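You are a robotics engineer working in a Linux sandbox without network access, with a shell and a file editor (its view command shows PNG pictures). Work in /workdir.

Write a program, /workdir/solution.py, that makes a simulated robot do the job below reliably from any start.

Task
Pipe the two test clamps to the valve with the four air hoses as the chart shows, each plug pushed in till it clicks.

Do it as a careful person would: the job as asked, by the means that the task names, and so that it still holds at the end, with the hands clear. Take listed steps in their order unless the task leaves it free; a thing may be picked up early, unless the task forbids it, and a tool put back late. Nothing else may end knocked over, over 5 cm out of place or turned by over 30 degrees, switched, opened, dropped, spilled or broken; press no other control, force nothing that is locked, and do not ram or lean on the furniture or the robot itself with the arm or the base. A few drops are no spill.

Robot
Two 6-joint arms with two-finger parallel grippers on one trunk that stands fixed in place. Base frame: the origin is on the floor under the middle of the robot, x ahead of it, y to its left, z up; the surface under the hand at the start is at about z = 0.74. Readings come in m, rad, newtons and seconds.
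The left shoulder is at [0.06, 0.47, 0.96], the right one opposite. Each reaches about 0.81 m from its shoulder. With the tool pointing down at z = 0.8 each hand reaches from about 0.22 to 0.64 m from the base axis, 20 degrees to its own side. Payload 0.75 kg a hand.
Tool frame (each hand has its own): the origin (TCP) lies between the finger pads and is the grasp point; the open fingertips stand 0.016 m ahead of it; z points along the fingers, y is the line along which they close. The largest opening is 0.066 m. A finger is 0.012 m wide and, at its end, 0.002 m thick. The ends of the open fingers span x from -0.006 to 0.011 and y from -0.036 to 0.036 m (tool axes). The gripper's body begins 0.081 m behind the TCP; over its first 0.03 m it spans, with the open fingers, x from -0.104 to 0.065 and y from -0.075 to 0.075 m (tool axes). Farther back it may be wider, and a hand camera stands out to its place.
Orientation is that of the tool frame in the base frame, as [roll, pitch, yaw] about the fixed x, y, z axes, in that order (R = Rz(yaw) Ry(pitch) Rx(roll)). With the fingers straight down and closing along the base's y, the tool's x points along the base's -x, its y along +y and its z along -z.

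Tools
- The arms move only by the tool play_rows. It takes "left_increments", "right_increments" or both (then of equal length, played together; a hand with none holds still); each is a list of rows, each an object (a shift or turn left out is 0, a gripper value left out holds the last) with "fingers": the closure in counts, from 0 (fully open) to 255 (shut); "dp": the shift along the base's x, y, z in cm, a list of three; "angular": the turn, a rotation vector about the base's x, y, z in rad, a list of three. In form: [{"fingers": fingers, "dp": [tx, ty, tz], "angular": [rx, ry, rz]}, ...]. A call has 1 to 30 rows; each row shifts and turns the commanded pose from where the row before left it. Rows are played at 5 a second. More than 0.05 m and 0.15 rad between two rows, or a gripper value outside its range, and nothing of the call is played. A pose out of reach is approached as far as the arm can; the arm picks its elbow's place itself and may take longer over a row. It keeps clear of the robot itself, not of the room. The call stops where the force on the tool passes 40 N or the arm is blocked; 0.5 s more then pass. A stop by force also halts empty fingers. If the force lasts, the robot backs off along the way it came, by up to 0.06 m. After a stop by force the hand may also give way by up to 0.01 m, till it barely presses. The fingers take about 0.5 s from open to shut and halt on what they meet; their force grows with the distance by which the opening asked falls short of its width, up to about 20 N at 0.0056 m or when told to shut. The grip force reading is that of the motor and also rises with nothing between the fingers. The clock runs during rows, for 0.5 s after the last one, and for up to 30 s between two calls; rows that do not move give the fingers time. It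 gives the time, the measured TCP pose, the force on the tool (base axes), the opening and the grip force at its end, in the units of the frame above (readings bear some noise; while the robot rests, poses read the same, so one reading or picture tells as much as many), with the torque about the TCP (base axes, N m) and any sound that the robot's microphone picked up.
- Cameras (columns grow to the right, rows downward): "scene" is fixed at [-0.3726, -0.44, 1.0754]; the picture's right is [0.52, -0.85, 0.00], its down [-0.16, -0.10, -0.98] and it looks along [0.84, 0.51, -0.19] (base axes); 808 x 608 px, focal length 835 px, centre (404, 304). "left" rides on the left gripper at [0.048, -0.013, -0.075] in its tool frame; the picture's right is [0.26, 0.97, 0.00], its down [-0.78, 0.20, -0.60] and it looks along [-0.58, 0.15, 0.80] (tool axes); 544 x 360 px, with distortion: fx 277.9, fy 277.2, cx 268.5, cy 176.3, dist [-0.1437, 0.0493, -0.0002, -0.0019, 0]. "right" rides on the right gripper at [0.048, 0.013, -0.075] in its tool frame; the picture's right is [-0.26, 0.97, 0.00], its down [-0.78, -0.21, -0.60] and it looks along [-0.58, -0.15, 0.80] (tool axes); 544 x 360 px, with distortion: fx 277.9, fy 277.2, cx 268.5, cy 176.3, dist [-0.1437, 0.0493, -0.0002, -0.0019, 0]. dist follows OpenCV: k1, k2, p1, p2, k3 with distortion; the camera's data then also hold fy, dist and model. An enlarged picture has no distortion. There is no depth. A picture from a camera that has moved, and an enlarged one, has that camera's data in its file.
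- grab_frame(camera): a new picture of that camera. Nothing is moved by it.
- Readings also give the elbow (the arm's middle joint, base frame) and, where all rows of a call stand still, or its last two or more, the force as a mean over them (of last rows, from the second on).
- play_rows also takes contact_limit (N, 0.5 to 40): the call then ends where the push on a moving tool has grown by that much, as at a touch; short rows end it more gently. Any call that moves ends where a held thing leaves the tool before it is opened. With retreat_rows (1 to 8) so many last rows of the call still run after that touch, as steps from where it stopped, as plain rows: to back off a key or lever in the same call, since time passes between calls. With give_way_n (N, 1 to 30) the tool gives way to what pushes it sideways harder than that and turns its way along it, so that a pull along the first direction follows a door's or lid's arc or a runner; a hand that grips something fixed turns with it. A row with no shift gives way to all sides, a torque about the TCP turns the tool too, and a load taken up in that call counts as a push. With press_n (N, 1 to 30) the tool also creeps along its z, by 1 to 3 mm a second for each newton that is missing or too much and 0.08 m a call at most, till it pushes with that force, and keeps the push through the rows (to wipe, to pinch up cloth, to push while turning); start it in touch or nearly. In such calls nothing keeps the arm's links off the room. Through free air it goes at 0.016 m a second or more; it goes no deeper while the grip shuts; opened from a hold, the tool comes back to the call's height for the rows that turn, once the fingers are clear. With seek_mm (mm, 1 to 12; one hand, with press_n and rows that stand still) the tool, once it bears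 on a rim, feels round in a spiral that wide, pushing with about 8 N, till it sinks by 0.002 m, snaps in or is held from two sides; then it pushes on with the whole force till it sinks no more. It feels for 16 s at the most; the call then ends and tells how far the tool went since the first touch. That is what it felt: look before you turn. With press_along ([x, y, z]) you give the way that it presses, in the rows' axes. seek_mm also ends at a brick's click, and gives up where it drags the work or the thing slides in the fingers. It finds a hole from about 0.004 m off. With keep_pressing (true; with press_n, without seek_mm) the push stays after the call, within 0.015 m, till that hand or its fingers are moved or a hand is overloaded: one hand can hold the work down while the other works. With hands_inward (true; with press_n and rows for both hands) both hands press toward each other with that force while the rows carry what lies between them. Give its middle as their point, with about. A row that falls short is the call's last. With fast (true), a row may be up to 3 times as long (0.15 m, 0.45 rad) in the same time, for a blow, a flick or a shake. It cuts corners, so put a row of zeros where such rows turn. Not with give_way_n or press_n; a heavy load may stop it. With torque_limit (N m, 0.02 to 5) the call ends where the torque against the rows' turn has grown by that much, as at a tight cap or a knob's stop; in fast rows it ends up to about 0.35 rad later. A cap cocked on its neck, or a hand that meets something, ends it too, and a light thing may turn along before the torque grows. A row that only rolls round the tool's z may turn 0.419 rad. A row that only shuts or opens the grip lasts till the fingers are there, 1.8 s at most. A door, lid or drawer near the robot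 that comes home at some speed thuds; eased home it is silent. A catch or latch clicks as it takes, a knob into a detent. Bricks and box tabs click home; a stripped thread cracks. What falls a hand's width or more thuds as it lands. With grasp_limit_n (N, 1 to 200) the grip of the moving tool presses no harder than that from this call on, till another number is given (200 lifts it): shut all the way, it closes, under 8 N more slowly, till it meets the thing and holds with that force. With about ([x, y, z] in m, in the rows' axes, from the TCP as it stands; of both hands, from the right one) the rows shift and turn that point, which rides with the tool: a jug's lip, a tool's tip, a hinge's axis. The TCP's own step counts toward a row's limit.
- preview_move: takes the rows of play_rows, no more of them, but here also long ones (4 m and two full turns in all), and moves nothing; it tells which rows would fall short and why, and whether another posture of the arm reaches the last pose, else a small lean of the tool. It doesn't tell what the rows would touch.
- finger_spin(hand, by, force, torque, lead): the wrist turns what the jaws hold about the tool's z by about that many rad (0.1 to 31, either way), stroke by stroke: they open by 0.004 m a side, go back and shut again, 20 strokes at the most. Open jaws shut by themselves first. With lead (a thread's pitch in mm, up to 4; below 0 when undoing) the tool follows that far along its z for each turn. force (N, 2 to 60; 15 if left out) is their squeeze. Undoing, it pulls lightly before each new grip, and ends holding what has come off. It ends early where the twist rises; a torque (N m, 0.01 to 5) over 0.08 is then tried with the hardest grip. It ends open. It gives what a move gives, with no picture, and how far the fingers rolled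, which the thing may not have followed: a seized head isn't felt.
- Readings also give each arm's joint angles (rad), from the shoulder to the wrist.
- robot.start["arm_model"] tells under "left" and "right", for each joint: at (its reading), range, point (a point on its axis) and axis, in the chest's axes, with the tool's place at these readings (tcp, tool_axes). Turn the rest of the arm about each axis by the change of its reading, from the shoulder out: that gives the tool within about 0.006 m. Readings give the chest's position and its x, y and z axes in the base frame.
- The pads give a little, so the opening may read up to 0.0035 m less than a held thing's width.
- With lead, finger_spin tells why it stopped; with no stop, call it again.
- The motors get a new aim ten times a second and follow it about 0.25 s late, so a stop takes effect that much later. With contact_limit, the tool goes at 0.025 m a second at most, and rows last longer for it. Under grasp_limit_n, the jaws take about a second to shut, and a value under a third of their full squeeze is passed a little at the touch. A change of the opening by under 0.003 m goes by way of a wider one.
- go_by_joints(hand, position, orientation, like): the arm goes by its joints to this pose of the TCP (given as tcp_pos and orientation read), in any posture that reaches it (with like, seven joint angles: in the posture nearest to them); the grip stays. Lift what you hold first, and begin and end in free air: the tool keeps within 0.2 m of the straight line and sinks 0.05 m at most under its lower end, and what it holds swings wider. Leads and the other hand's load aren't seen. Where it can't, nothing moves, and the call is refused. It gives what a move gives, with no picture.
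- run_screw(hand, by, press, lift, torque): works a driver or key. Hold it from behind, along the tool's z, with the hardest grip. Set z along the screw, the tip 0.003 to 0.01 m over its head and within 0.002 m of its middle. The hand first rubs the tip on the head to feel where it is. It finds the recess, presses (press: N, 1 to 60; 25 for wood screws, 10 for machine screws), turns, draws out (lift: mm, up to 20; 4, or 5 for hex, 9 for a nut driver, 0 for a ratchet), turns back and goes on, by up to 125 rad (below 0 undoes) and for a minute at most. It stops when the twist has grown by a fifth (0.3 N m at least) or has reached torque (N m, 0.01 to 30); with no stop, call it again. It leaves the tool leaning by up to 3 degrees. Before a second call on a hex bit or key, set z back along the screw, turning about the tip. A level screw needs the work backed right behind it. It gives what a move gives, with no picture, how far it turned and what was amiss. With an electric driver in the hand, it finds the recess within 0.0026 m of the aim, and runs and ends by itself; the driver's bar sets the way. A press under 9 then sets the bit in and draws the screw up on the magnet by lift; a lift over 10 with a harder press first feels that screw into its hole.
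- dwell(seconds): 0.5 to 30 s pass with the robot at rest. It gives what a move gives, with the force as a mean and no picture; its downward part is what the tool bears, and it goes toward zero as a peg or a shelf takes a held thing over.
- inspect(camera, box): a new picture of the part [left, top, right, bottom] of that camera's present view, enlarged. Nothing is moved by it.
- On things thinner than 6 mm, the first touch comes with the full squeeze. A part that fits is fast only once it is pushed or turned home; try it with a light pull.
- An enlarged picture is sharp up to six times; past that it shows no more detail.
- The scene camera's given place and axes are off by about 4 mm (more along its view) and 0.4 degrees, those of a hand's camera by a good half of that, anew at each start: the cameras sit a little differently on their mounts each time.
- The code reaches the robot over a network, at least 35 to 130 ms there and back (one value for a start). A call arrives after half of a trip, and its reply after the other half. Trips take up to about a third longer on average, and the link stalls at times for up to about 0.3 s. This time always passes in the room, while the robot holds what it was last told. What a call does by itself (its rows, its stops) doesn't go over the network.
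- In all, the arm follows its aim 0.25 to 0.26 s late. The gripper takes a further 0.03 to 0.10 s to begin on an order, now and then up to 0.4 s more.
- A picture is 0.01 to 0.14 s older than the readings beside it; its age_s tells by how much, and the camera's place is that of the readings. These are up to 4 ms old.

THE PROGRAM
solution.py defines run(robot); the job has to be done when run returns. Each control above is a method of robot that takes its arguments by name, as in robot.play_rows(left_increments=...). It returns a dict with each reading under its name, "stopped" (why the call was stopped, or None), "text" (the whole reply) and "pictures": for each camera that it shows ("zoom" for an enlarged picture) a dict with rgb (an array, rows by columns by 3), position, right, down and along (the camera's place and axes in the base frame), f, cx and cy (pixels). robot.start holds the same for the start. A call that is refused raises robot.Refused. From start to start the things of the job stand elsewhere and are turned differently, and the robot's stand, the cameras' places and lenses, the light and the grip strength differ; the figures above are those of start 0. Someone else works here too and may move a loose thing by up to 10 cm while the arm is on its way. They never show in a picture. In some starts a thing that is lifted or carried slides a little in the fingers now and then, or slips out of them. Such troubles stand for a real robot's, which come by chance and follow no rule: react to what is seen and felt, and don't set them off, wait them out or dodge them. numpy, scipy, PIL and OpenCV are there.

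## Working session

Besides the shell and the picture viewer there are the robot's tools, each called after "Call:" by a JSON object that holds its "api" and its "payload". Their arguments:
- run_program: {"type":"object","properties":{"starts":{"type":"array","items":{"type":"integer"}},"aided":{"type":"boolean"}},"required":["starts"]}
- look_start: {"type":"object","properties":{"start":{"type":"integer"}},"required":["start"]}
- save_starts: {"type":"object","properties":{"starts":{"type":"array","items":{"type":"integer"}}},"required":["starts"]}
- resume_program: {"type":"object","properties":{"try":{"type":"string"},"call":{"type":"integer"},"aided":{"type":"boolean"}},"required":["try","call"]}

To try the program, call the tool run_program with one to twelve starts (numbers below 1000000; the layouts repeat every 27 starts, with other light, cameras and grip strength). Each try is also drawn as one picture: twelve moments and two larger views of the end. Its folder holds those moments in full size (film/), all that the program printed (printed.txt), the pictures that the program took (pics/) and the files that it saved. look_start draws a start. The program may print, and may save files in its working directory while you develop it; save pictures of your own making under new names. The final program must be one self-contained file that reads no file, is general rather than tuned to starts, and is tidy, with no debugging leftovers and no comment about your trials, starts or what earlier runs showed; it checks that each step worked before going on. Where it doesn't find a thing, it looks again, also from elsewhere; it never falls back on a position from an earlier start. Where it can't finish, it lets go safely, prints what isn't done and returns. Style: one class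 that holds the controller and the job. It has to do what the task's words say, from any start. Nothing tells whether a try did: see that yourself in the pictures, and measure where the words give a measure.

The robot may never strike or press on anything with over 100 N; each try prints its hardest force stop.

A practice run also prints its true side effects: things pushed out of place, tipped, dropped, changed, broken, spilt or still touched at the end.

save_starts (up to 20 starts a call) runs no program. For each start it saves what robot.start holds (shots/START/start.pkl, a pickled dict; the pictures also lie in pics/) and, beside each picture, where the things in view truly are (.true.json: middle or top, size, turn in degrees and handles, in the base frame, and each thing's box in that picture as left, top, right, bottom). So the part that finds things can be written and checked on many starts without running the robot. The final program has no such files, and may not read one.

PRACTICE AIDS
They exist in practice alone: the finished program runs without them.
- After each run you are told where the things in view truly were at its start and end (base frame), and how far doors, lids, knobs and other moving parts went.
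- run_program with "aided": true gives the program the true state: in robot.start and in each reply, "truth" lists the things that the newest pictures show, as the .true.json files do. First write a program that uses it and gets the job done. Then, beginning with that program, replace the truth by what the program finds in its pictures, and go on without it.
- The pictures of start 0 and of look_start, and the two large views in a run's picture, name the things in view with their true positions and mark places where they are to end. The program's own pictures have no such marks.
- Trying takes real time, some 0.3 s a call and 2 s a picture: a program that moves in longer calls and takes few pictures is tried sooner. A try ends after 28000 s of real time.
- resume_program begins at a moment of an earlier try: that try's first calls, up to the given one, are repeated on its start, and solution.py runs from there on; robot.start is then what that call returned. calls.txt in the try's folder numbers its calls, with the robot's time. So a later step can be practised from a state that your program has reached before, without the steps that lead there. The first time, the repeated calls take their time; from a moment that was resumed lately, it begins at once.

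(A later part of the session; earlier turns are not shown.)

```bash
cd /workdir && wc -l prog.py && sed -n 1,330p prog.py
```

```text
912 prog.py
"""Pipes the two test clamps to the valve with the four air hoses.

Lengths are in metres. All places are in the rig's frame: its origin is on the bench under the
middle of the row of ports, x goes into the ports, y to the left and z up. A pose is
[x, y, z, heading, tilt, roll], the angles in degrees; a held plug points along the heading.
"""
from itertools import combinations, product
from types import SimpleNamespace

import cv2
import numpy as np
from scipy import ndimage
from scipy.optimize import least_squares
from scipy.spatial import cKDTree
from scipy.spatial.transform import Rotation

# The chart, in an order in which no fitted hose hangs across a port that is still open.
CHART = [("blue", "A1"), ("black", "B1"), ("red", "B2"), ("green", "A2"),
         ("black", "SILL OPEN"), ("blue", "SILL SHUT"), ("red", "BELT SHUT"), ("green", "BELT OPEN")]
COLOURS = ["blue", "black", "red", "green"]
# Hues as seen against the bench: the direction in log-chroma and the strength at which they begin.
HUES = {"red": (3, 0.18), "brass": (-72, 0.06), "green": (-157, 0.08), "blue": (132, 0.17)}

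# The rig: its ports, and its blocks as (front, y, half width, height).
PORTS = {name: np.array([0, y, 0.040]) for name, y in [
    ("SILL SHUT", 0.255), ("SILL OPEN", 0.195), ("A1", 0.075), ("B1", 0.025),
    ("A2", -0.025), ("B2", -0.075), ("BELT SHUT", -0.195), ("BELT OPEN", -0.255)]}
ROW = np.array(list(PORTS.values()))
BLOCKS = [(0, 0, 0.1, 0.075), (0.005, 0.05, 0.015, 0.1), (0, 0.225, 0.055, 0.075),
          (0.035, 0.225, 0.035, 0.135), (0.015, 0.15, 0.15, 0.012)]
PORT_RADIUS, PORT_BORE = 0.0097, 0.0053
BENCH_HEIGHT = 0.74
GRID = np.stack(np.meshgrid(np.arange(-0.32, 0.1, 0.001), np.arange(-0.62, 0.62, 0.001),
                            [0.005], indexing="ij"), -1)[:, :, 0].astype(np.float32)

# A plug, from the middle of its sleeve towards its tip: (material, [(length, radius), ...]).
PLUG = [("other", [(-0.04, 0.0033), (-0.0205, 0.0033)]),
        ("other", [(-0.0205, 0.0037), (-0.011, 0.0055)]),
        ("sleeve", [(-0.011, 0.0066), (-0.0102, 0.0074), (0.0102, 0.0074), (0.011, 0.0068)]),
        ("brass", [(0.011, 0.007), (0.0175, 0.007)]),
        ("brass", [(0.0175, 0.0035), (0.0285, 0.0035), (0.031, 0.0025), (0.032, 0.0005)])]
MATERIALS = ["other", "sleeve", "brass"]
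EDGE_NOISE = 1.0
NOSE, SLEEVE_RADIUS, HOSE_RADIUS, HOSE_LENGTH = 0.032, 0.0075, 0.0033, 0.465

# The arm: the half width of each joint's friction band (rad) and its stiffness (N m/rad).
JOINTS = [0, 1, 3, 4, 5, 6]
PLAY = np.array([0.002, 0.019, 0.008, 0, 0, 0])
STIFFNESS = np.array([140, 320, 290, 76, 220, 200])
WRIST, REACH = 0.2, 0.575
FINGERS_DOWN = np.diag([-1.0, 1.0, -1.0])
FINGERTIP, FINGER_SLOPE, FULL_OPENING = 0.016, 0.35, 0.066
GRIPPER = np.array(
    [(x * (0.006 + FINGER_SLOPE * d), y * (0.014 + 0.5 * d), FINGERTIP - d)
     for d in np.arange(0.004, 0.07, 0.008) for x in (-1, 0, 1) for y in (-1, 1)]
    + [(x, y, -0.08) for x in np.linspace(-0.035, 0.035, 5) for y in np.linspace(-0.075, 0.075, 11)]
    + [(x, y, z) for x, z in ((0.065, -0.07), (-0.06, -0.1), (-0.104, -0.1)) for y in (-0.02, 0, 0.02)])
TILT = 20

# Poses of the left hand (mirrored for the right one) and the picture rows that are enlarged.
ROW_VIEW = np.array([-0.22, 0.10, 0.29, -15, 35, 0])
PORT_VIEWS = np.array([[-0.16, 0.26, 0.19, 0, 20, 0], [-0.15, 0.06, 0.15, 0, 20, 0],
                       [-0.16, 0.10, 0.19, 35, 15, 0], [-0.15, 0.30, 0.17, -50, 15, 0]])
WATCH = np.array([-0.09, 0.25, 0.49, 90, -35, 0])
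ELSEWHERE = np.array([[0, 0, 0, 0, 0, 0], [0.02, 0.05, 0, 0, 0, 0], [-0.04, -0.03, 0, 0, 0, 0]])
WHOLE, HALVES, HOVER, SLIT = (0, 360), [(0, 205), (155, 360)], (0, 180), (100, 250)
ROUNDS = 24


def turn(vector):
    return Rotation.from_rotvec(vector).as_matrix()


def turn_between(a, b):
    return Rotation.from_matrix(b @ a.T).as_rotvec()


def tool_axes(pose):
    heading, tilt, roll = np.asarray(pose, float)[..., 3:].T
    angles = np.stack([heading, roll, -tilt], -1)
    return Rotation.from_euler("ZXY", angles, degrees=True).as_matrix() @ FINGERS_DOWN


def shifted(pose, shift):
    return np.concatenate([pose[..., :3] + shift, pose[..., 3:]], -1)


def drawn_back(pose, distance):
    return shifted(pose, -distance * tool_axes(pose)[..., 2])


def wrap(angle, about=0):
    return (angle - about + 180) % 360 - 180 + about


def along(heading):
    return np.stack([np.cos(np.radians(heading)), np.sin(np.radians(heading))], -1)


def heading_of(vector):
    return np.degrees(np.arctan2(vector[..., 1], vector[..., 0]))


def length(vector):
    return np.linalg.norm(vector, axis=-1)


def sample(image, points):
    """The values of a top-view image at these places."""
    cells = np.rint((points[..., :2] - GRID[0, 0, :2]) * 1000).astype(int)
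    cells = np.clip(cells, 0, np.array(image.shape) - 1)
    return image[cells[..., 0], cells[..., 1]]


def blur(image, sigma):
    return cv2.GaussianBlur(image.astype(np.float32), (0, 0), sigma)


def shade(tint, name):
    """How clearly (0 to 1) each log-chroma value has the named hue."""
    direction, faint = HUES[name]
    tint = tint * np.exp(-1j * np.radians(direction))
    return np.clip((tint.real - abs(tint.imag) - faint) / 0.24, 0, 1).astype(np.float32)


def greyness(tint):
    """How clearly (0 to 1) each log-chroma value is neutral, unlike a shadow on the bench."""
    tint = blur(tint.real, 1) + 1j * blur(tint.imag, 1)
    return np.clip(1.9 - abs(tint - (-0.04 + 0.12j)) / 0.09, 0, 1)


def disc(size):
    return cv2.getStructuringElement(cv2.MORPH_ELLIPSE, (size, size))


def solid(mask, size, speck=25):
    """The mask with its highlights filled in and its specks left out."""
    mask = cv2.morphologyEx(mask.astype(np.uint8), cv2.MORPH_CLOSE, disc(size))
    _, labels, stats, _ = cv2.connectedComponentsWithStats(mask)
    return (stats[:, cv2.CC_STAT_AREA] > speck)[labels] & (mask > 0)


def project(view, points):
    seen = (points - view.place) @ (view.axes @ view.lens.T)
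    return seen[..., :2] / np.maximum(seen[..., 2:], 1e-3)


def rays(view, pixels):
    return np.insert(pixels, 2, 1, axis=-1) @ (view.axes @ np.linalg.inv(view.lens)).T


def unproject(view, pixels, height):
    ray = rays(view, pixels)
    return view.place + ray * (height - view.place[2]) / np.minimum(ray[..., 2:], -1e-3)


def past_fingers(view, ray, margin):
    """Which of these lines of sight pass over the fingertips or between the fingers."""
    x, y, z = np.moveaxis(ray @ view.tool, -1, 0)
    eye = view.arm.eye
    half_width = 0.006 + FINGER_SLOPE * (FINGERTIP - eye[2])
    tip = (FINGERTIP - eye[2]) / np.maximum(z, 1e-6)
    enter = (eye[0] - half_width) / np.maximum(-x - FINGER_SLOPE * z, 1e-6)
    leave = np.minimum(tip, (eye[0] + half_width) / np.maximum(FINGER_SLOPE * z - x, 1e-6))
    widest = np.maximum(abs(eye[1] + enter * y), abs(eye[1] + leave * y))
    return (eye[0] + tip * x > 0.011 + margin) | (widest < view.gap / 2 - margin)


def plug_parts(centre, axis):
    """A plug as convex parts: (material, points)."""
    across = np.cross(axis, [0, 0, 1]) / np.hypot(axis[0], axis[1])
    rim = along(np.arange(0, 360, 15)) @ [across, np.cross(axis, across)]
    return [(material, np.concatenate([centre + s * axis + r * rim for s, r in rings]))
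            for material, rings in PLUG]


def plug_axis(layout):
    """The direction of a held plug in the tool's frame."""
    tilt, skew = np.radians(layout[3:5])
    return np.array([-np.cos(tilt), skew, np.sin(tilt)])


def port_parts(centre):
    corners = np.insert(along(np.arange(30, 390, 60)), 0, 0, axis=1)
    return [("brass", centre + PORT_RADIUS * corners), ("other", centre + PORT_BORE * corners - [1e-4, 0, 0])]


def outline(view, parts):
    """Points on the visible borders of the materials, as blends of the parts' points.

    Gives their blends, their outward normals in the picture and their materials.
    """
    pixels = project(view, np.concatenate([points for _, points in parts]))
    firsts = np.cumsum([0] + [len(points) for _, points in parts])
    drawing = np.zeros(view.light.shape, np.uint8)
    blends, normals, materials = [], [], []
    for index in np.argsort([-length(points.mean(0) - view.place) for _, points in parts]):
        material, own = MATERIALS.index(parts[index][0]), pixels[firsts[index]:firsts[index + 1]]
        hull = firsts[index] + cv2.convexHull(own.astype(np.float32), returnPoints=False).ravel()
        cv2.fillConvexPoly(drawing, np.rint(pixels[hull]).astype(np.int32), material)
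        for a, b in zip(hull, np.roll(hull, -1)):
            side = pixels[b] - pixels[a]
            count = int(length(side) / 2) + 1
            for share, sign in product((np.arange(count) + 0.5) / count, (1, -1)):
                blends.append(np.bincount([a, b], [1 - share, share], len(pixels)))
                normals.append(sign * side[::-1] * [1, -1] / length(side))
    blends, normals = np.array(blends), np.array(normals)
    inside, outside = (ndimage.map_coordinates(drawing, (blends @ pixels + reach * normals).T[::-1], order=0, cval=9)
                       for reach in (-2, 2))
    visible = (inside != outside) & (inside > 0) & (np.maximum(inside, outside) < 9)
    return blends[visible], normals[visible], inside[visible]


def fit_outline(view, maps, parts_of, x, expected, spread):
    """The parameters, near the expected ones, at which the parts' outlines lie on the materials' edges.

    Also gives the share of the outline that was found.
    """
    def pixels_of(x):
        return project(view, np.concatenate([points for _, points in parts_of(x)]))

    scale = view.lens[0, 0] / length(parts_of(x)[0][1].mean(0) - view.place)
    maps = np.stack([blur(maps[name], 0.7) for name in MATERIALS[1:]])
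    for reach in scale * np.geomspace(0.004, 0.0005, 14):
        blends, normals, materials = outline(view, parts_of(x))
        points = blends @ pixels_of(x)
        offsets = np.linspace(-2, 2, 33) * reach
        columns, rows = np.moveaxis(points[:, None] + offsets[:, None] * normals[:, None], -1, 0)
        profiles = ndimage.map_coordinates(maps, [materials[:, None] - 1 + 0 * rows, rows, columns], order=1, mode="nearest")
        drops = np.maximum(-np.gradient(profiles, axis=1), 0) * np.exp(-(offsets / reach) ** 2 / 2)
        misses = drops ** 2 @ offsets / ((drops ** 2).sum(1) + 1e-9)
        trust = np.clip(drops.sum(1) * 3 - 0.3, 0, 1) / (1 + (2 * misses / reach) ** 2)
        slopes = np.array([((blends @ pixels_of(x + step) - points) * normals).sum(1)
                           for step in np.diag(spread) / 100]) * 100
        weighted = slopes * trust / (EDGE_NOISE * reach) ** 2
        x = x + spread * np.linalg.solve(weighted @ slopes.T + np.eye(len(x)), weighted @ misses + (expected - x) / spread)
    return x, trust.mean()


class Piping:
    def __init__(self, robot):
        self.robot = robot
        self.reply = robot.start
        self.origin, self.frame = np.array([0.49, 0, BENCH_HEIGHT]), np.eye(3)
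        self.arms = [self.make_arm("left", 1), self.make_arm("right", -1)]
        self.sightings = []
        self.edge = -0.3
        self.fitted = []
        self.tries = dict.fromkeys(COLOURS, 0)
        self.tried_spots = []
        self.heard = ""
        self.heights = np.zeros(GRID.shape[:2], np.float32)
        for front, y, half_width, height in BLOCKS:
            self.add_obstacle(front, y, half_width, height)
            self.add_obstacle(front, -y, half_width, height)

    def add_obstacle(self, front, y, half_width, height):
        margin = 0.004
        area = (GRID[..., 0] > front - margin) & (abs(GRID[..., 1] - y) < half_width + margin)
        self.heights[area] = np.maximum(self.heights[area], height + margin)

    # ---- The arms ----

    def make_arm(self, name, side):
        model, camera = self.reply["arm_model"][name], self.reply["pictures"][name]
        chest = np.array(self.reply["chest position"])
        axes = np.array(model["axis"])[JOINTS]
        tcp, tool = self.reading(name)
        arm = SimpleNamespace(
            name=name, side=side, mirror=np.array([1, side, 1, side, 1, side]),
            rest=np.array(model["at"])[JOINTS], points=np.array(model["point"])[JOINTS] + chest,
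            axes=axes / length(axes)[:, None], tcp=model["tcp"] + chest,
            tool=Rotation.from_matrix(np.transpose(model["tool_axes"])).as_matrix(),
            eye=(camera["position"] - tcp) @ tool,
            eye_axes=tool.T @ np.c_[camera["right"], camera["down"], camera["along"]],
            limits=(np.array(model["range"])[JOINTS] + [0.1, -0.1]).T,
            offset=np.zeros(6), sag=np.zeros(6), bench=0.07 - 0.17j, taken_from=None)
        self.read(arm)
        arm.aim = arm.q
        return arm

    def reading(self, name):
        turned = Rotation.from_euler("xyz", self.reply[name + "_orientation"])
        return np.array(self.reply[name + "_tcp_pos"]), turned.as_matrix()

    def read(self, arm):
        coarse = np.array(self.reply[arm.name + "_joint angles"])[JOINTS]
        arm.q = self.inverse(arm, *self.reading(arm.name), coarse)
        arm.gap = self.reply[arm.name + "_finger_gap"]
        arm.force = np.array(self.reply[arm.name + "_contact_force"]) @ self.frame

    @staticmethod
    def forward(arm, q):
        """The tool's place, axes and Jacobian in the base frame."""
        R, shift, axes, points = np.eye(3), np.zeros(3), [], []
        for axis, point, step in zip(arm.axes, arm.points, turn(arm.axes * (q - arm.rest)[:, None])):
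            axes.append(R @ axis)
            points.append(R @ point + shift)
            shift = shift + R @ (point - step @ point)
            R = R @ step
        tcp = R @ arm.tcp + shift
        return tcp, R @ arm.tool, np.hstack([np.cross(axes, tcp - np.array(points)), axes]).T

    def inverse(self, arm, tcp, tool, q):
        for _ in range(30):
            p, R, J = self.forward(arm, q)
            error = np.r_[tcp - p, turn_between(R, tool)]
            if abs(error).max() < 1e-6:
                break
            step = np.linalg.solve(J.T @ J + 1e-6 * np.eye(6), J.T @ error)
            q = q + step * min(1, 0.4 / abs(step).max())
        return q

    def hand(self, arm, q):
        """The tool's true place and axes at these joint readings."""
        p, R, _ = self.forward(arm, q + arm.offset)
        return (p - self.origin) @ self.frame, self.frame.T @ R

    def joints(self, arm, pose, q):
        """The joint readings, near q, at which the tool truly has this pose."""
        place, axes = self.origin + self.frame @ pose[:3], self.frame @ tool_axes(pose)
        return self.inverse(arm, place, axes, q + arm.offset) - arm.offset

    def pose(self, arm):
        p, R = self.hand(arm, arm.q)
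        heading, roll, tilt = Rotation.from_matrix(R @ FINGERS_DOWN).as_euler("ZXY", degrees=True)
        return self.unwound(arm, np.r_[p, heading, -tilt, roll])

    def to_wrist(self, arm, poses):
        return drawn_back(poses, WRIST)[..., :3] - (arm.points[1] - self.origin) @ self.frame
```

```bash
cd /workdir && sed -n 330,640p prog.py
```

```text
        return drawn_back(poses, WRIST)[..., :3] - (arm.points[1] - self.origin) @ self.frame

    def unwound(self, arm, pose):
        """The pose with its heading counted so that the wrist stays within its range."""
        return np.r_[pose[:3], wrap(pose[3], heading_of(self.to_wrist(arm, pose))), pose[4:]]

    def overreach(self, arm, poses):
        """How far the poses lie beyond the arm's reach; a degree of twist counts as 1 mm."""
        wrist = self.to_wrist(arm, poses)
        twist = abs(wrap(poses[..., 3] - heading_of(wrist)))
        return np.max([length(wrist) - REACH, 0.19 - length(wrist), (twist - 150) / 1000], axis=0)

    def within_reach(self, arm, pose):
        wrist = self.to_wrist(arm, pose)
        return shifted(pose, wrist * (min(1, (REACH + 0.005) / length(wrist)) - 1))

    def collides(self, poses):
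        points = poses[..., None, :3] + GRIPPER @ np.swapaxes(tool_axes(poses), -1, -2)
        heights = sample(self.heights, points)
        return ((heights > 0) & (points[..., 2] < heights)).any(-1)

    def listen(self, reply):
        self.heard += "".join(line for line in reply["text"].splitlines() if "heard" in line)
        return reply

    def send(self, arm, rows):
        self.reply = self.listen(self.robot.play_rows(**{arm.name + "_increments": rows}))
        for each in self.arms:
            self.read(each)
        if self.reply["stopped"]:
            arm.aim = arm.q
            raise RuntimeError(f"the {arm.name} arm was stopped: {self.reply['stopped']}")
        if "out of reach" in self.reply["text"]:
            arm.aim = arm.q + arm.sag
            raise RuntimeError(f"the {arm.name} arm fell short")

    def aim(self, arm, aims):
        """Leads the commanded pose through these joint angles."""
        rows, last = [], self.forward(arm, arm.aim)
        for aim in aims:
            now = self.forward(arm, aim)
            shift, twist = now[0] - last[0], turn_between(last[1], now[1])
            count = int(max(length(shift) / 0.04, length(twist) / 0.14)) + 1
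            rows += [{"dp": list(100 * shift / count), "angular": list(twist / count)}] * count
            last = now
        arm.aim = aims[-1]
        for first in range(0, len(rows), 30):
            self.send(arm, rows[first:first + 30])

    def move(self, arm, *goals, pace=0.025, learn=True):
        """Goes through the poses; each joint is led by its friction band and its sag."""
        path = [self.pose(arm)]
        for goal in goals:
            way = self.unwound(arm, goal) - path[-1]
            count = int(max(length(way[:3]) / pace, abs(way[3:]).max() / 7)) + 1
            path += list(np.linspace(path[-1], path[-1] + way, count + 1)[1:])
        q = before = arm.q
        lead, aims = np.clip(arm.aim - arm.q - arm.sag, -PLAY, PLAY), []
        for pose in path[1:]:
            step = np.clip(self.joints(arm, self.within_reach(arm, pose), q), *arm.limits) - q
            q = q + step
            lead = lead + (PLAY * np.sign(step) - lead) * np.minimum(abs(step) / 0.001, 1)
            aims.append(q + arm.sag + lead)
        self.aim(arm, aims)
        if learn:
            lag = arm.aim - arm.q
            sag = np.where(abs(arm.q - before) > 0.002, lag - lead, np.clip(arm.sag, lag - PLAY, lag + PLAY))
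            arm.sag = np.clip(arm.sag + (sag - arm.sag) * np.where(PLAY > 0, 1, 0.5), -0.04, 0.04)

    def press(self, arm, line, force):
        """Presses along a line parallel to x: towards the rig, or away from it with a force below 0."""
        q = self.joints(arm, np.r_[self.pose(arm)[0] + 0.001 * np.sign(force), line[1:]], arm.q)
        J, inwards = self.forward(arm, q)[2], np.r_[self.frame[:, 0], 0, 0, 0]
        lead = PLAY * np.clip(np.linalg.solve(J, inwards) * 2, -1, 1) * np.sign(force)
        self.aim(arm, [q + arm.sag + lead + force * inwards @ J / STIFFNESS])

    def park(self, arm, variant=0):
        """Lifts the hand clear, to where its camera overlooks this arm's half of the bench."""
        pose = (WATCH + ELSEWHERE[variant % len(ELSEWHERE)]) * arm.mirror
        pose[:2] -= [max(self.origin[0] - 0.47, 0), self.origin[1]]
        if length(self.pose(arm)[:3] - pose[:3]) > 0.02:
            self.move(arm, pose, pace=0.035)

    def set_fingers(self, arm, opening):
        self.send(arm, [{"fingers": max(int(round(255 * (1 - opening / FULL_OPENING))), 0)}])

    # ---- Finding the rig ----

    def picture(self, arm, rows):
        half = (rows[1] - rows[0]) * 272 // 360
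        box = [272 - half, rows[0], 272 + half, rows[1]]
        data = self.listen(self.robot.inspect(camera=arm.name, box=box))["pictures"]["zoom"]
        tool = np.c_[data["right"], data["down"], data["along"]] @ arm.eye_axes.T
        tool = Rotation.from_matrix(tool).as_matrix()
        red, green, blue = np.moveaxis(np.log(blur(data["rgb"], 0.6) + 10), -1, 0)
        return self.locate(SimpleNamespace(
            arm=arm, gap=arm.gap, q=self.inverse(arm, data["position"] - tool @ arm.eye, tool, arm.q),
            light=(red + green + blue) / 3, tint=red - green + 1j * (blue - green) - arm.bench,
            lens=np.array([[data["f"], 0, data["cx"]], [0, data["f"], data["cy"]], [0, 0, 1]])))

    def locate(self, view):
        view.tcp, view.tool = self.hand(view.arm, view.q)
        view.place, view.axes = view.tcp + view.tool @ view.arm.eye, view.tool @ view.arm.eye_axes
        return view

    @staticmethod
    def brass_spots(view):
        """The pixels at the middle of all brass things of about a port's size."""
        brass = ndimage.binary_fill_holes(solid(shade(view.tint, "brass") > 0, 5, 6))
        _, _, stats, pixels = cv2.connectedComponentsWithStats(brass.astype(np.uint8))
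        distance = length(unproject(view, pixels, ROW[0, 2]) - view.place)
        size = np.sqrt(stats[:, cv2.CC_STAT_AREA]) * distance / view.lens[0, 0]
        return pixels[(size > 0.004) & (size < 0.022) & (distance < 0.8)]

    def match_row(self, view):
        """Picks out the row of ports by its spacing."""
        pixels = self.brass_spots(view)
        spots, row = unproject(view, pixels, ROW[0, 2]) @ [1, 1j, 0], ROW @ [1, 1j, 0]
        best, match = 5.2, None
        for first, second, (a, b) in product(spots, spots, combinations(row, 2)):
            scale = (second - first) / (b - a)
            if abs(scale - 1) < 0.4:
                misses = abs(first + scale * (row[:, None] - a) - spots) / 0.012
                score = np.maximum(1 - misses.min(1) ** 2, 0).sum()
                if score > best:
                    hit = misses.min(1) < 1
                    best, match = score, (view, ROW[hit], pixels[misses.argmin(1)[hit]])
        return match

    def match_near(self, view):
        """Pairs each port with the brass spot where it is expected."""
        pixels = self.brass_spots(view)
        misses = length(unproject(view, pixels, ROW[0, 2]) - ROW[:, None])
        clear = past_fingers(view, ROW - view.place, 0.002)
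        inside = (abs(project(view, ROW) / view.light.shape[::-1] - 0.5) < 0.475).all(1)
        hit = ((misses < 0.02).sum(1) == 1) & clear & inside
        return (view, ROW[hit], pixels[misses[hit].argmin(1)]) if hit.any() else None

    def calibrate(self):
        """Fits the rig's place and the offsets of the joint readings to all sightings of ports."""
        def misfit(x):
            self.origin, self.frame = x[:3].copy(), turn([0, 0, x[3]])
            for arm, offset in zip(self.arms, x[4:].reshape(2, 6)):
                arm.offset = offset.copy()
            misses = [(project(self.locate(view), places) - pixels).ravel() / view.lens[0, 0] / 0.008
                      for view, places, pixels in self.sightings]
            return np.concatenate(misses + [x[4:] / 0.03, [(x[2] - BENCH_HEIGHT) / 0.002]])

        yaw = np.radians(heading_of(self.frame[:, 0]))
        start = np.r_[self.origin, yaw, self.arms[0].offset, self.arms[1].offset]
        misfit(least_squares(misfit, start, loss="soft_l1", f_scale=2, x_scale=0.02).x)

    def balance_white(self, view):
        """Notes the bench's colour as this camera shows it, unless the bench is overexposed."""
        seen, flat = self.visible(view)
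        seen &= GRID[..., 0] > -0.2
        if np.median(flat(view.light)[seen]) < np.log(240):
            view.arm.bench += np.median(flat(view.tint.real)[seen]) + 1j * np.median(flat(view.tint.imag)[seen])

    def find_edge(self, view):
        seen, flat = self.visible(self.locate(view))
        light = np.ma.median(np.ma.array(flat(view.light), mask=~seen), axis=1)
        x = GRID[:, 0, 0]
        level = np.ma.median(light[(x > -0.15) & (x < -0.03)])
        self.edge = x[np.ma.filled(light < level - 0.25, False) & (x < -0.15)].max(initial=self.edge)

    def find_rig(self):
        for arm in self.arms:
            self.set_fingers(arm, FULL_OPENING)
            self.park(arm)
            from_above = self.picture(arm, WHOLE)
            self.balance_white(from_above)
            for tilt in (0, -8, 8, -16, 16):
                self.move(arm, (ROW_VIEW + [0, 0, 0, 0, tilt, 0]) * arm.mirror)
                match = self.match_row(self.picture(arm, WHOLE))
                if match:
                    break
            else:
                raise RuntimeError(f"the {arm.name} camera does not find the ports")
            self.sightings.append(match)
            self.calibrate()
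            for pose in PORT_VIEWS:
                self.move(arm, pose * arm.mirror)
                match = self.match_near(self.picture(arm, WHOLE))
                if match:
                    self.sightings.append(match)
                    self.calibrate()
            self.find_edge(from_above)
            self.park(arm)

    # ---- Finding the hoses ----

    def visible(self, view):
        """What of the bench the picture shows, and a function that turns a picture into a top view."""
        pixels = project(view, GRID).astype(np.float32)

        def flat(image):
            return cv2.remap(image.astype(np.float32), pixels, None, cv2.INTER_LINEAR)

        seen = (flat(np.ones(view.light.shape)) > 0.99) & (GRID[..., 0] > self.edge)
        ray = GRID[seen] - view.place
        clear = past_fingers(view, ray, 0.003) & (length(ray) < 0.73)
        for height in (0.005, 0.025, 0.045, 0.075, 0.1, 0.135):
            if height < view.place[2]:
                clear &= sample(self.heights, view.place + ray * (view.place[2] - height) / -ray[:, 2:]) < height
        seen[seen] = clear
        return seen, flat

    def top_view(self, view):
        """Adds to a picture what of the bench it shows, and a mask of each material on it."""
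        view.seen, flat = self.visible(view)
        view.masks = {name: solid(view.seen & (flat(shade(view.tint, name)) > 0.3), 3) for name in HUES}
        coloured = ndimage.binary_dilation(np.any(list(view.masks.values()), axis=0))
        light = flat(view.light)
        dark = cv2.morphologyEx(light * view.seen, cv2.MORPH_CLOSE, disc(33)) - light > 0.5
        view.masks["black"] = solid(view.seen & ~coloured & dark & (flat(greyness(view.tint)) > 0.5), 7)
        return view

    def find_plugs(self, masks, colour):
        """Sleeves of this colour with brass at one end."""
        sleeves = blur(masks[colour], 4.5)
        peaks = (sleeves > 0.62) & (sleeves == cv2.dilate(sleeves, np.ones((21, 21))))
        headings = np.arange(-180, 180, 4)
        axes = np.stack([along(headings), along(headings + 90)], 1)
        nudges = np.array(list(product(range(-6, 7, 2), repeat=2))) / 1000
        plugs = []
        for peak in GRID[peaks][:, :2]:
            def share(image, lengths, widths):
                points = np.array(list(product(lengths, widths))) / 1000 @ axes
                return sample(image, peak + nudges[:, None, None] + points).mean(-1)

            sleeve = share(masks[colour], (-9, -5, 0, 5, 9), (-5, -2, 2, 5))
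            brass = share(masks["brass"], (13, 16, 19, 22, 25, 28), (-2, 0, 2))
            flanks = share(masks[colour], (-18, -8, 0, 8), (-10, 10))
            score = sleeve + brass - flanks / 2
            best = np.unravel_index(score.argmax(), score.shape)
            if sleeve[best] > 0.55 and brass[best] > 0.25:
                plugs.append(SimpleNamespace(colour=colour, place=np.r_[peak + nudges[best[0]], SLEEVE_RADIUS],
                                             heading=headings[best[1]], radius=SLEEVE_RADIUS, score=score[best]))
        return sorted(plugs, key=lambda plug: -plug.score)

    def scene(self, views, colour):
        """The loose plugs and straight bits of one hose, and the clutter around them."""
        arm, known = self.arm_for(colour), np.zeros(GRID.shape[:2], bool)
        own, others, plugs = known.copy(), known.copy(), []
        for view in sorted(views, key=lambda view: view.arm is not arm):
            for plug in self.find_plugs(view.masks, colour):
                if all(length(plug.place - other.place) > 0.035 for other in plugs):
                    plugs.append(plug)
            own |= view.masks[colour] & ~known
            for name in view.masks.keys() - {colour}:
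                others |= view.masks[name] & ~known
            known |= view.seen
        anchors = self.ports_fitted(colour)
        bits, points = [], GRID[own][:, :2]
        tree = cKDTree(points)
        for seed in points[np.unique(np.rint(points / 0.012), axis=0, return_index=True)[1]]:
            centre = points[tree.query_ball_point(seed, 0.012)].mean(0)
            near = points[tree.query_ball_point(centre, 0.012)]
            if (len(near) > 60 and all(length(centre - plug.place[:2]) > 0.032 for plug in plugs)
                    and all(length(centre - anchor[:2]) > 0.15 for anchor in anchors)):
                spread, directions = np.linalg.eigh(np.cov(near.T))
                if spread[0] < 0.003 ** 2 and spread[1] > 0.0055 ** 2:
                    bits.append(SimpleNamespace(place=np.r_[near.mean(0), HOSE_RADIUS],
                                                heading=heading_of(directions[:, 1]), radius=HOSE_RADIUS))
        return SimpleNamespace(colour=colour, arm=arm, anchors=anchors, bits=bits,
                               plugs=sorted(plugs, key=lambda plug: -plug.score)[:2 - len(anchors)],
                               things=own | others, others=others)

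    def overview(self, variant):
        """Top views of the bench from both hands."""
        for arm in self.arms:
            self.park(arm, variant)
        return [self.top_view(self.picture(arm, rows)) for arm in self.arms for rows in HALVES]

    def ports_fitted(self, colour):
        return [PORTS[port] for fitted, port in self.fitted if fitted == colour]

    def arm_for(self, colour):
        return self.arms[int(sum(PORTS[port][1] for each, port in CHART if each == colour) < 0)]

    @staticmethod
    def loose_end(scene):
        """The end of the hose that is to go in next: of two, the one farther from its arm."""
        ends = list(scene.plugs)
        known = scene.anchors + [plug.place for plug in ends]
        if len(known) < 2 and scene.bits:
            start = known[0] if known else np.array([0, scene.arm.side, 0])
            ends.append(max(scene.bits, key=lambda bit: length(bit.place - start)))
        return min(ends, key=lambda end: scene.arm.side * end.place[1], default=None)

    @staticmethod
    def material_maps(view, colour):
        if colour == "black":
            sleeve = np.clip((np.percentile(view.light, 90) - view.light - 0.4) / 1.0, 0, 1)
            sleeve = sleeve * greyness(view.tint)
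        else:
            sleeve = shade(view.tint, colour)
        return {"sleeve": sleeve, "brass": shade(view.tint, "brass")}

    def measure_lying(self, view, plug):
        """Refines the place and heading of a plug from close by."""
        def parts(x):
            return plug_parts(np.r_[x[:2], SLEEVE_RADIUS], np.r_[along(x[2]), 0])

        start = np.r_[plug.place[:2] - 0.006 * along(plug.heading), plug.heading]
        x, _ = fit_outline(view, self.material_maps(view, plug.colour), parts, start, start, np.array([0.005, 0.005, 8]))
        plug.place[:2], plug.heading = x[:2], x[2]

    # ---- Picking up and towing ----
```

```bash
cd /workdir && sed -n 640,930p prog.py
```

```text
    def grips(self, arm, scene, spots, to_insert):
        """All ways for this arm to take hold at these spots, the best first."""
        if to_insert:
            ways = np.array(list(product([0], [TILT], [0, -8, 8, -15, 15])))
        else:
            ways = np.array(list(product([0, 180], [0, TILT], [0, -10, 10, -20, 20])))
        grips = []
        for spot in spots:
            forward, sideways = along(spot.heading), along(spot.heading + 90)
            beyond = np.arange(0.003, 0.0135, 0.001)
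            offsets = np.multiply.outer([1, -1], spot.radius + beyond)[..., None, None] * sideways
            taken = sample(scene.things, spot.place[:2] + offsets + np.linspace(-0.008, 0.008, 9)[:, None] * forward)
            room = np.where(taken.mean(-1) > 0.2, beyond, beyond[-1]).min(-1)
            fingers = spot.radius + np.clip(room / 2 - 0.001, 0.0015, 0.005)
            crowding = np.clip((0.009 - room) / 0.006, 0, 1).sum() * 3

            poses = np.c_[np.zeros((len(ways), 3)), ways + [spot.heading, 0, 0]]
            axes = tool_axes(poses)
            height = spot.place[2] - spot.radius + (abs(axes[:, 2]) @ [0.006, fingers.mean(), FINGERTIP])
            depth = (spot.place[2] - height - 0.002 * axes[:, 2, 0]) / axes[:, 2, 2]
            poses[:, :3] = spot.place - 0.002 * axes[:, :, 0] - depth[:, None] * axes[:, :, 2]
            poses[:, :2] += sideways * (fingers[0] - fingers[1]) / 2
            possible = (self.overreach(arm, poses) < 0) & ~self.collides(poses) & ~self.collides(drawn_back(poses, 0.05))
            costs = crowding + (ways[:, 2] / 15) ** 2 + (spot.radius == HOSE_RADIUS) * (1 + ways[:, 1] / 40)
            grips += [SimpleNamespace(arm=arm, spot=spot, pose=pose, opening=fingers.sum(), cost=cost, to_insert=to_insert)
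                      for pose, cost in zip(poses[possible], costs[possible])]
        return sorted(grips, key=lambda grip: grip.cost)

    def look_closely(self, grip, colour):
        """The grip as it has to be, seen from just above it."""
        view = self.top_view(self.picture(grip.arm, HOVER))
        scene = self.scene([view], colour)
        spots = scene.plugs if grip.spot.radius == SLEEVE_RADIUS else scene.bits
        spots = [spot for spot in spots if length(spot.place - grip.spot.place) < 0.04]
        if grip.spot.radius == SLEEVE_RADIUS:
            for plug in spots:
                self.measure_lying(view, plug)
        grips = [other for other in self.grips(grip.arm, scene, spots, grip.to_insert)
                 if abs(wrap(other.pose[3] - grip.pose[3])) < 60]
        if not grips:
            raise RuntimeError(f"no hold on the {colour} hose where it was seen")
        return min(grips, key=lambda other: other.cost + length(other.spot.place - grip.spot.place) / 0.01
                   + length(other.pose[4:] - grip.pose[4:]) / 8)

    def touch_down(self, arm, pose):
        """Comes down along the fingers in short steps till their tips touch the bench."""
        for distance in (0.036, 0.026, 0.018, 0.012, 0.008, 0.005, 0.002, -0.001, -0.004, -0.007):
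            sag, force = arm.sag, arm.force[2]
            self.move(arm, drawn_back(pose, distance))
            if distance < 0.015 and arm.force[2] > force + 6:
                arm.sag = sag
                self.move(arm, drawn_back(self.pose(arm), 0.001))
                return

    def take(self, grip, colour):
        """Comes down over the spot till the fingertips touch the bench, and shuts the fingers."""
        arm = grip.arm
        self.tried_spots.append(grip.spot.place)
        self.move(arm, drawn_back(grip.pose, 0.13), pace=0.035)
        self.set_fingers(arm, 0.027)
        for _ in range(3):
            self.move(arm, drawn_back(grip.pose, 0.05))
            planned, grip = grip, self.look_closely(grip, colour)
            if length(grip.pose[:3] - planned.pose[:3]) < 0.014 and abs(wrap(grip.pose[3:] - planned.pose[3:])).max() < 12:
                break
        self.set_fingers(arm, grip.opening)
        self.touch_down(arm, grip.pose)
        self.set_fingers(arm, 0)
        arm.taken_from = self.pose(arm)
        self.check_hold(arm, grip.spot.radius)
        self.move(arm, drawn_back(arm.taken_from, 0.04))
        self.check_hold(arm, grip.spot.radius)
        self.tried_spots.pop()
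        return grip

    @staticmethod
    def check_hold(arm, radius):
        if not -0.0035 < arm.gap - 2 * radius < 0.001:
            raise RuntimeError(f"the {arm.name} fingers do not hold what they should")

    @staticmethod
    def over_bench(pose):
        """The nearest pose in which a hand can turn freely in front of the rig."""
        return np.r_[min(pose[0], -0.09), pose[1], max(pose[2], 0.065), pose[3:]]

    def let_go(self, arm):
        self.set_fingers(arm, max(arm.gap, 0.004) + 0.01)
        arm.taken_from = None
        self.move(arm, drawn_back(self.pose(arm), 0.03))
        self.move(arm, drawn_back(self.pose(arm), 0.1))
        self.set_fingers(arm, FULL_OPENING)

    def plan_tow(self, scene, end):
        """The grip and goal that leave the end of the hose best placed for the arm that fits it."""
        def beyond(values, limit):
            return 100 * np.maximum(values - limit, 0)

        arm, side = scene.arm, scene.arm.side
        goals = np.array(list(product(np.arange(-0.07, self.edge + 0.05, -0.02), np.arange(-0.15, 0.58, 0.02) * side)))
        clearance = cv2.distanceTransform((~scene.others).astype(np.uint8), cv2.DIST_L2, 5) / 1000
        spots = [spot for spot in scene.plugs + scene.bits if length(spot.place - end.place) > 0.035]
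        heading, ones = heading_of(end.place[:2] - goals), np.ones(len(goals))
        best = (np.inf, None, None)
        for grip in [grip for each in self.arms for grip in self.grips(each, scene, spots, False)]:
            to_end = (end.place - grip.spot.place)[:2]
            trail = length(to_end)
            rest = max(HOSE_LENGTH - trail, 0)
            landing = goals + trail * along(heading)
            picks = np.c_[landing, 0.016 * ones, heading, TILT * ones, 0 * ones]
            flip = 180 * (along(grip.pose[3]) @ to_end < 0)
            drops = np.c_[goals, (grip.pose[2] + 0.003) * ones, heading + flip, grip.pose[4] * ones, 0 * ones]
            cost = (grip.cost + (grip.arm is not arm) + 2 * length(goals - grip.spot.place[:2])
                    + 2 * sum(length(grip.spot.place - tried) < 0.025 for tried in self.tried_spots)
                    + beyond(self.overreach(arm, picks), -0.04)
                    + beyond(landing[:, 0], -0.08) / 4 + beyond(self.edge - landing[:, 0], -0.05)
                    + beyond(-goals[:, 0], 0.11) / 5
                    + beyond(-sample(clearance, landing), -0.035) / 2 + beyond(-sample(clearance, goals), -0.03) / 3)
            possible = (length(end.place[:2] - goals) > trail + 0.04) & (self.overreach(grip.arm, drops) < 0)
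            if scene.anchors:
                slack = max(rest - 0.08, length(grip.spot.place - scene.anchors[0]))
                possible &= length(goals - scene.anchors[0][:2]) < slack
            else:
                lead = goals - min(rest, 0.2) * along(heading)
                cost += (6 * min(rest, trail) + beyond(-side * landing[:, 1], -0.09) / 2 + beyond(side * lead[:, 1], 0.6)
                         + beyond(self.edge - lead[:, 0], -0.08) + beyond(lead[:, 0], -0.04) / 3)
            choice = np.where(possible, cost, np.inf).argmin()
            if possible[choice] and cost[choice] < best[0]:
                best = (cost[choice], grip, drops[choice])
        if best[1] is None:
            raise RuntimeError(f"the {scene.colour} hose offers no hold")
        return best[1:]

    def tow(self, scene, end):
        """Drags the hose so that its end trails to a free place within its arm's reach."""
        grip, goal = self.plan_tow(scene, end)
        arm = self.take(grip, scene.colour).arm
        back = np.r_[0.05 * along(heading_of(end.place - goal[:3])), 0]
        self.move(arm, self.over_bench(self.pose(arm)), self.over_bench(shifted(goal, back)), goal)
        self.let_go(arm)

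    # ---- Plugging in ----

    def measure_held(self, arm, colour, expected, last):
        """Where the plug is in the fingers ([x, y, z, tilt, skew]) and where the port is."""
        view = self.picture(arm, SLIT)
        maps = self.material_maps(view, colour)

        def parts(x):
            return plug_parts(view.tcp + view.tool @ x[:3], view.tool @ plug_axis(x)) + port_parts(x[5:])

        spread = np.array([0.004, 0.0015, 0.001, 4, 1, 0.003, 0.003, 0.003])
        return fit_outline(view, maps, parts, last, expected, spread)[0]

    @staticmethod
    def in_line(layout, roll, distance):
        """The pose that has the plug on the port's axis with its tip this far before the port."""
        pose = np.array([0, 0, 0, 0, layout[3], roll], float)
        pose[:3] = layout[5:] - [distance, 0, 0] - tool_axes(pose) @ (layout[:3] + NOSE * plug_axis(layout))
        return pose

    def line_up(self, arm, colour, expected, layout, roll):
        for distance in (0.033, 0.027, 0.022, 0.018, 0.014, 0.011, 0.008, 0.006, 0.004):
            self.move(arm, self.in_line(layout, roll, distance))
            if distance in (0.027, 0.018):
                layout = self.measure_held(arm, colour, expected, layout)
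        return layout

    def push(self, arm, mouth):
        """Pushes along the port's axis, ever harder, till the plug clicks home."""
        free, force, depth = arm.force[0], 0, self.pose(arm)[0] - mouth[0]
        self.heard = ""
        while "snap" not in self.heard and depth < 0.02 and force < (10 if depth < 0.005 else 40):
            before = depth
            if force:
                self.press(arm, mouth, force)
            else:
                self.move(arm, shifted(mouth, [depth + 0.002, 0, 0]), learn=False)
            depth, resistance = self.pose(arm)[0] - mouth[0], free - arm.force[0]
            if depth - before < 0.001 or (not force and resistance > 3):
                force += 3
            if resistance > 26:
                break
        if "snap" in self.heard:
            self.press(arm, mouth, min(force, 12))
        self.aim(arm, [arm.q + arm.sag])
        return "snap" in self.heard

    def plug_in(self, grip, colour, name):
        arm, port = self.take(grip, colour).arm, PORTS[name]
        layout = expected = np.r_[0.002, 0, 0.0103, TILT, 0, port]
        rolls = -arm.side * np.arange(0, 31, 5)
        roll = next((r for r in rolls if self.overreach(arm, self.in_line(layout, r, -0.03)) < 0), rolls[-1])
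        self.move(arm, self.over_bench(self.pose(arm)), self.over_bench(self.in_line(layout, roll, 0.055)),
                  self.in_line(layout, roll, 0.04))
        for _ in range(3):
            self.check_hold(arm, SLEEVE_RADIUS)
            layout = self.line_up(arm, colour, expected, layout, roll)
            if self.push(arm, self.in_line(layout, roll, 0)):
                self.fitted.append((colour, name))
                self.tries[colour] = 0
                self.add_obstacle(-0.04, port[1], SLEEVE_RADIUS, port[2] + SLEEVE_RADIUS)
                self.let_go(arm)
                return
        raise RuntimeError(f"the {colour} plug does not click into {name}")

    # ---- The job ----

    def recover(self):
        """Lays back what a hand still holds and lifts both hands clear."""
        for arm in self.arms:
            if arm.taken_from is not None and arm.gap > 0.002 and self.pose(arm)[2] > 0.03:
                above = drawn_back(arm.taken_from, 0.04)
                self.move(arm, shifted(self.pose(arm), [-0.03, 0, 0]), self.over_bench(self.pose(arm)),
                          self.over_bench(above), above, drawn_back(arm.taken_from, 0.003))
            if self.pose(arm)[2] < 0.1:
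                self.let_go(arm)
            self.set_fingers(arm, FULL_OPENING)

    def next_step(self, views):
        """The colour, method and arguments of the most promising step, or None.

        First each hose is brought over to the side of its arm, then its inner end goes in.
        """
        options = []
        for colour in COLOURS:
            steps = [step for step in CHART if step[0] == colour and step not in self.fitted]
            scene = self.scene(views, colour) if steps else None
            end = scene and self.loose_end(scene)
            if not end:
                continue
            tries = self.tries[colour]
            grips = self.grips(scene.arm, scene, [end], True) if end.radius == SLEEVE_RADIUS else []
            astray = not scene.anchors and (scene.arm.side * end.place[1] < 0.04 - 0.02 * tries
                                            or any(plug.place[0] < self.edge + 0.02 for plug in scene.plugs))
            rank = 2 * tries + CHART.index(steps[0]) / 2
            if astray:
                options.append((rank - 6, colour, self.tow, (scene, end)))
            elif grips and grips[0].cost < 2.5 + tries / 2:
                options.append((rank + grips[0].cost, colour, self.plug_in, (grips[0], *steps[0])))
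            else:
                options.append((rank + 5, colour, self.tow, (scene, end)))
        return min(options, key=lambda option: option[0])[1:] if options else None

    def attempt(self, step, *arguments):
        try:
            step(*arguments)
            return True
        except RuntimeError as setback:
            print(f"Setback: {setback}.")
            self.recover()

    def work(self):
        self.find_rig()
        self.pipe()

    def pipe(self):
        setbacks = 0
        for _ in range(ROUNDS):
            if len(self.fitted) == len(CHART):
                break
            choice = self.next_step(self.overview(setbacks))
            if choice:
                colour, step, arguments = choice
                self.tries[colour] += 1
            if not choice or not self.attempt(step, *arguments):
                setbacks += 1
        for arm in self.arms:
            self.park(arm)


def run(robot):
    Piping(robot).work()
```

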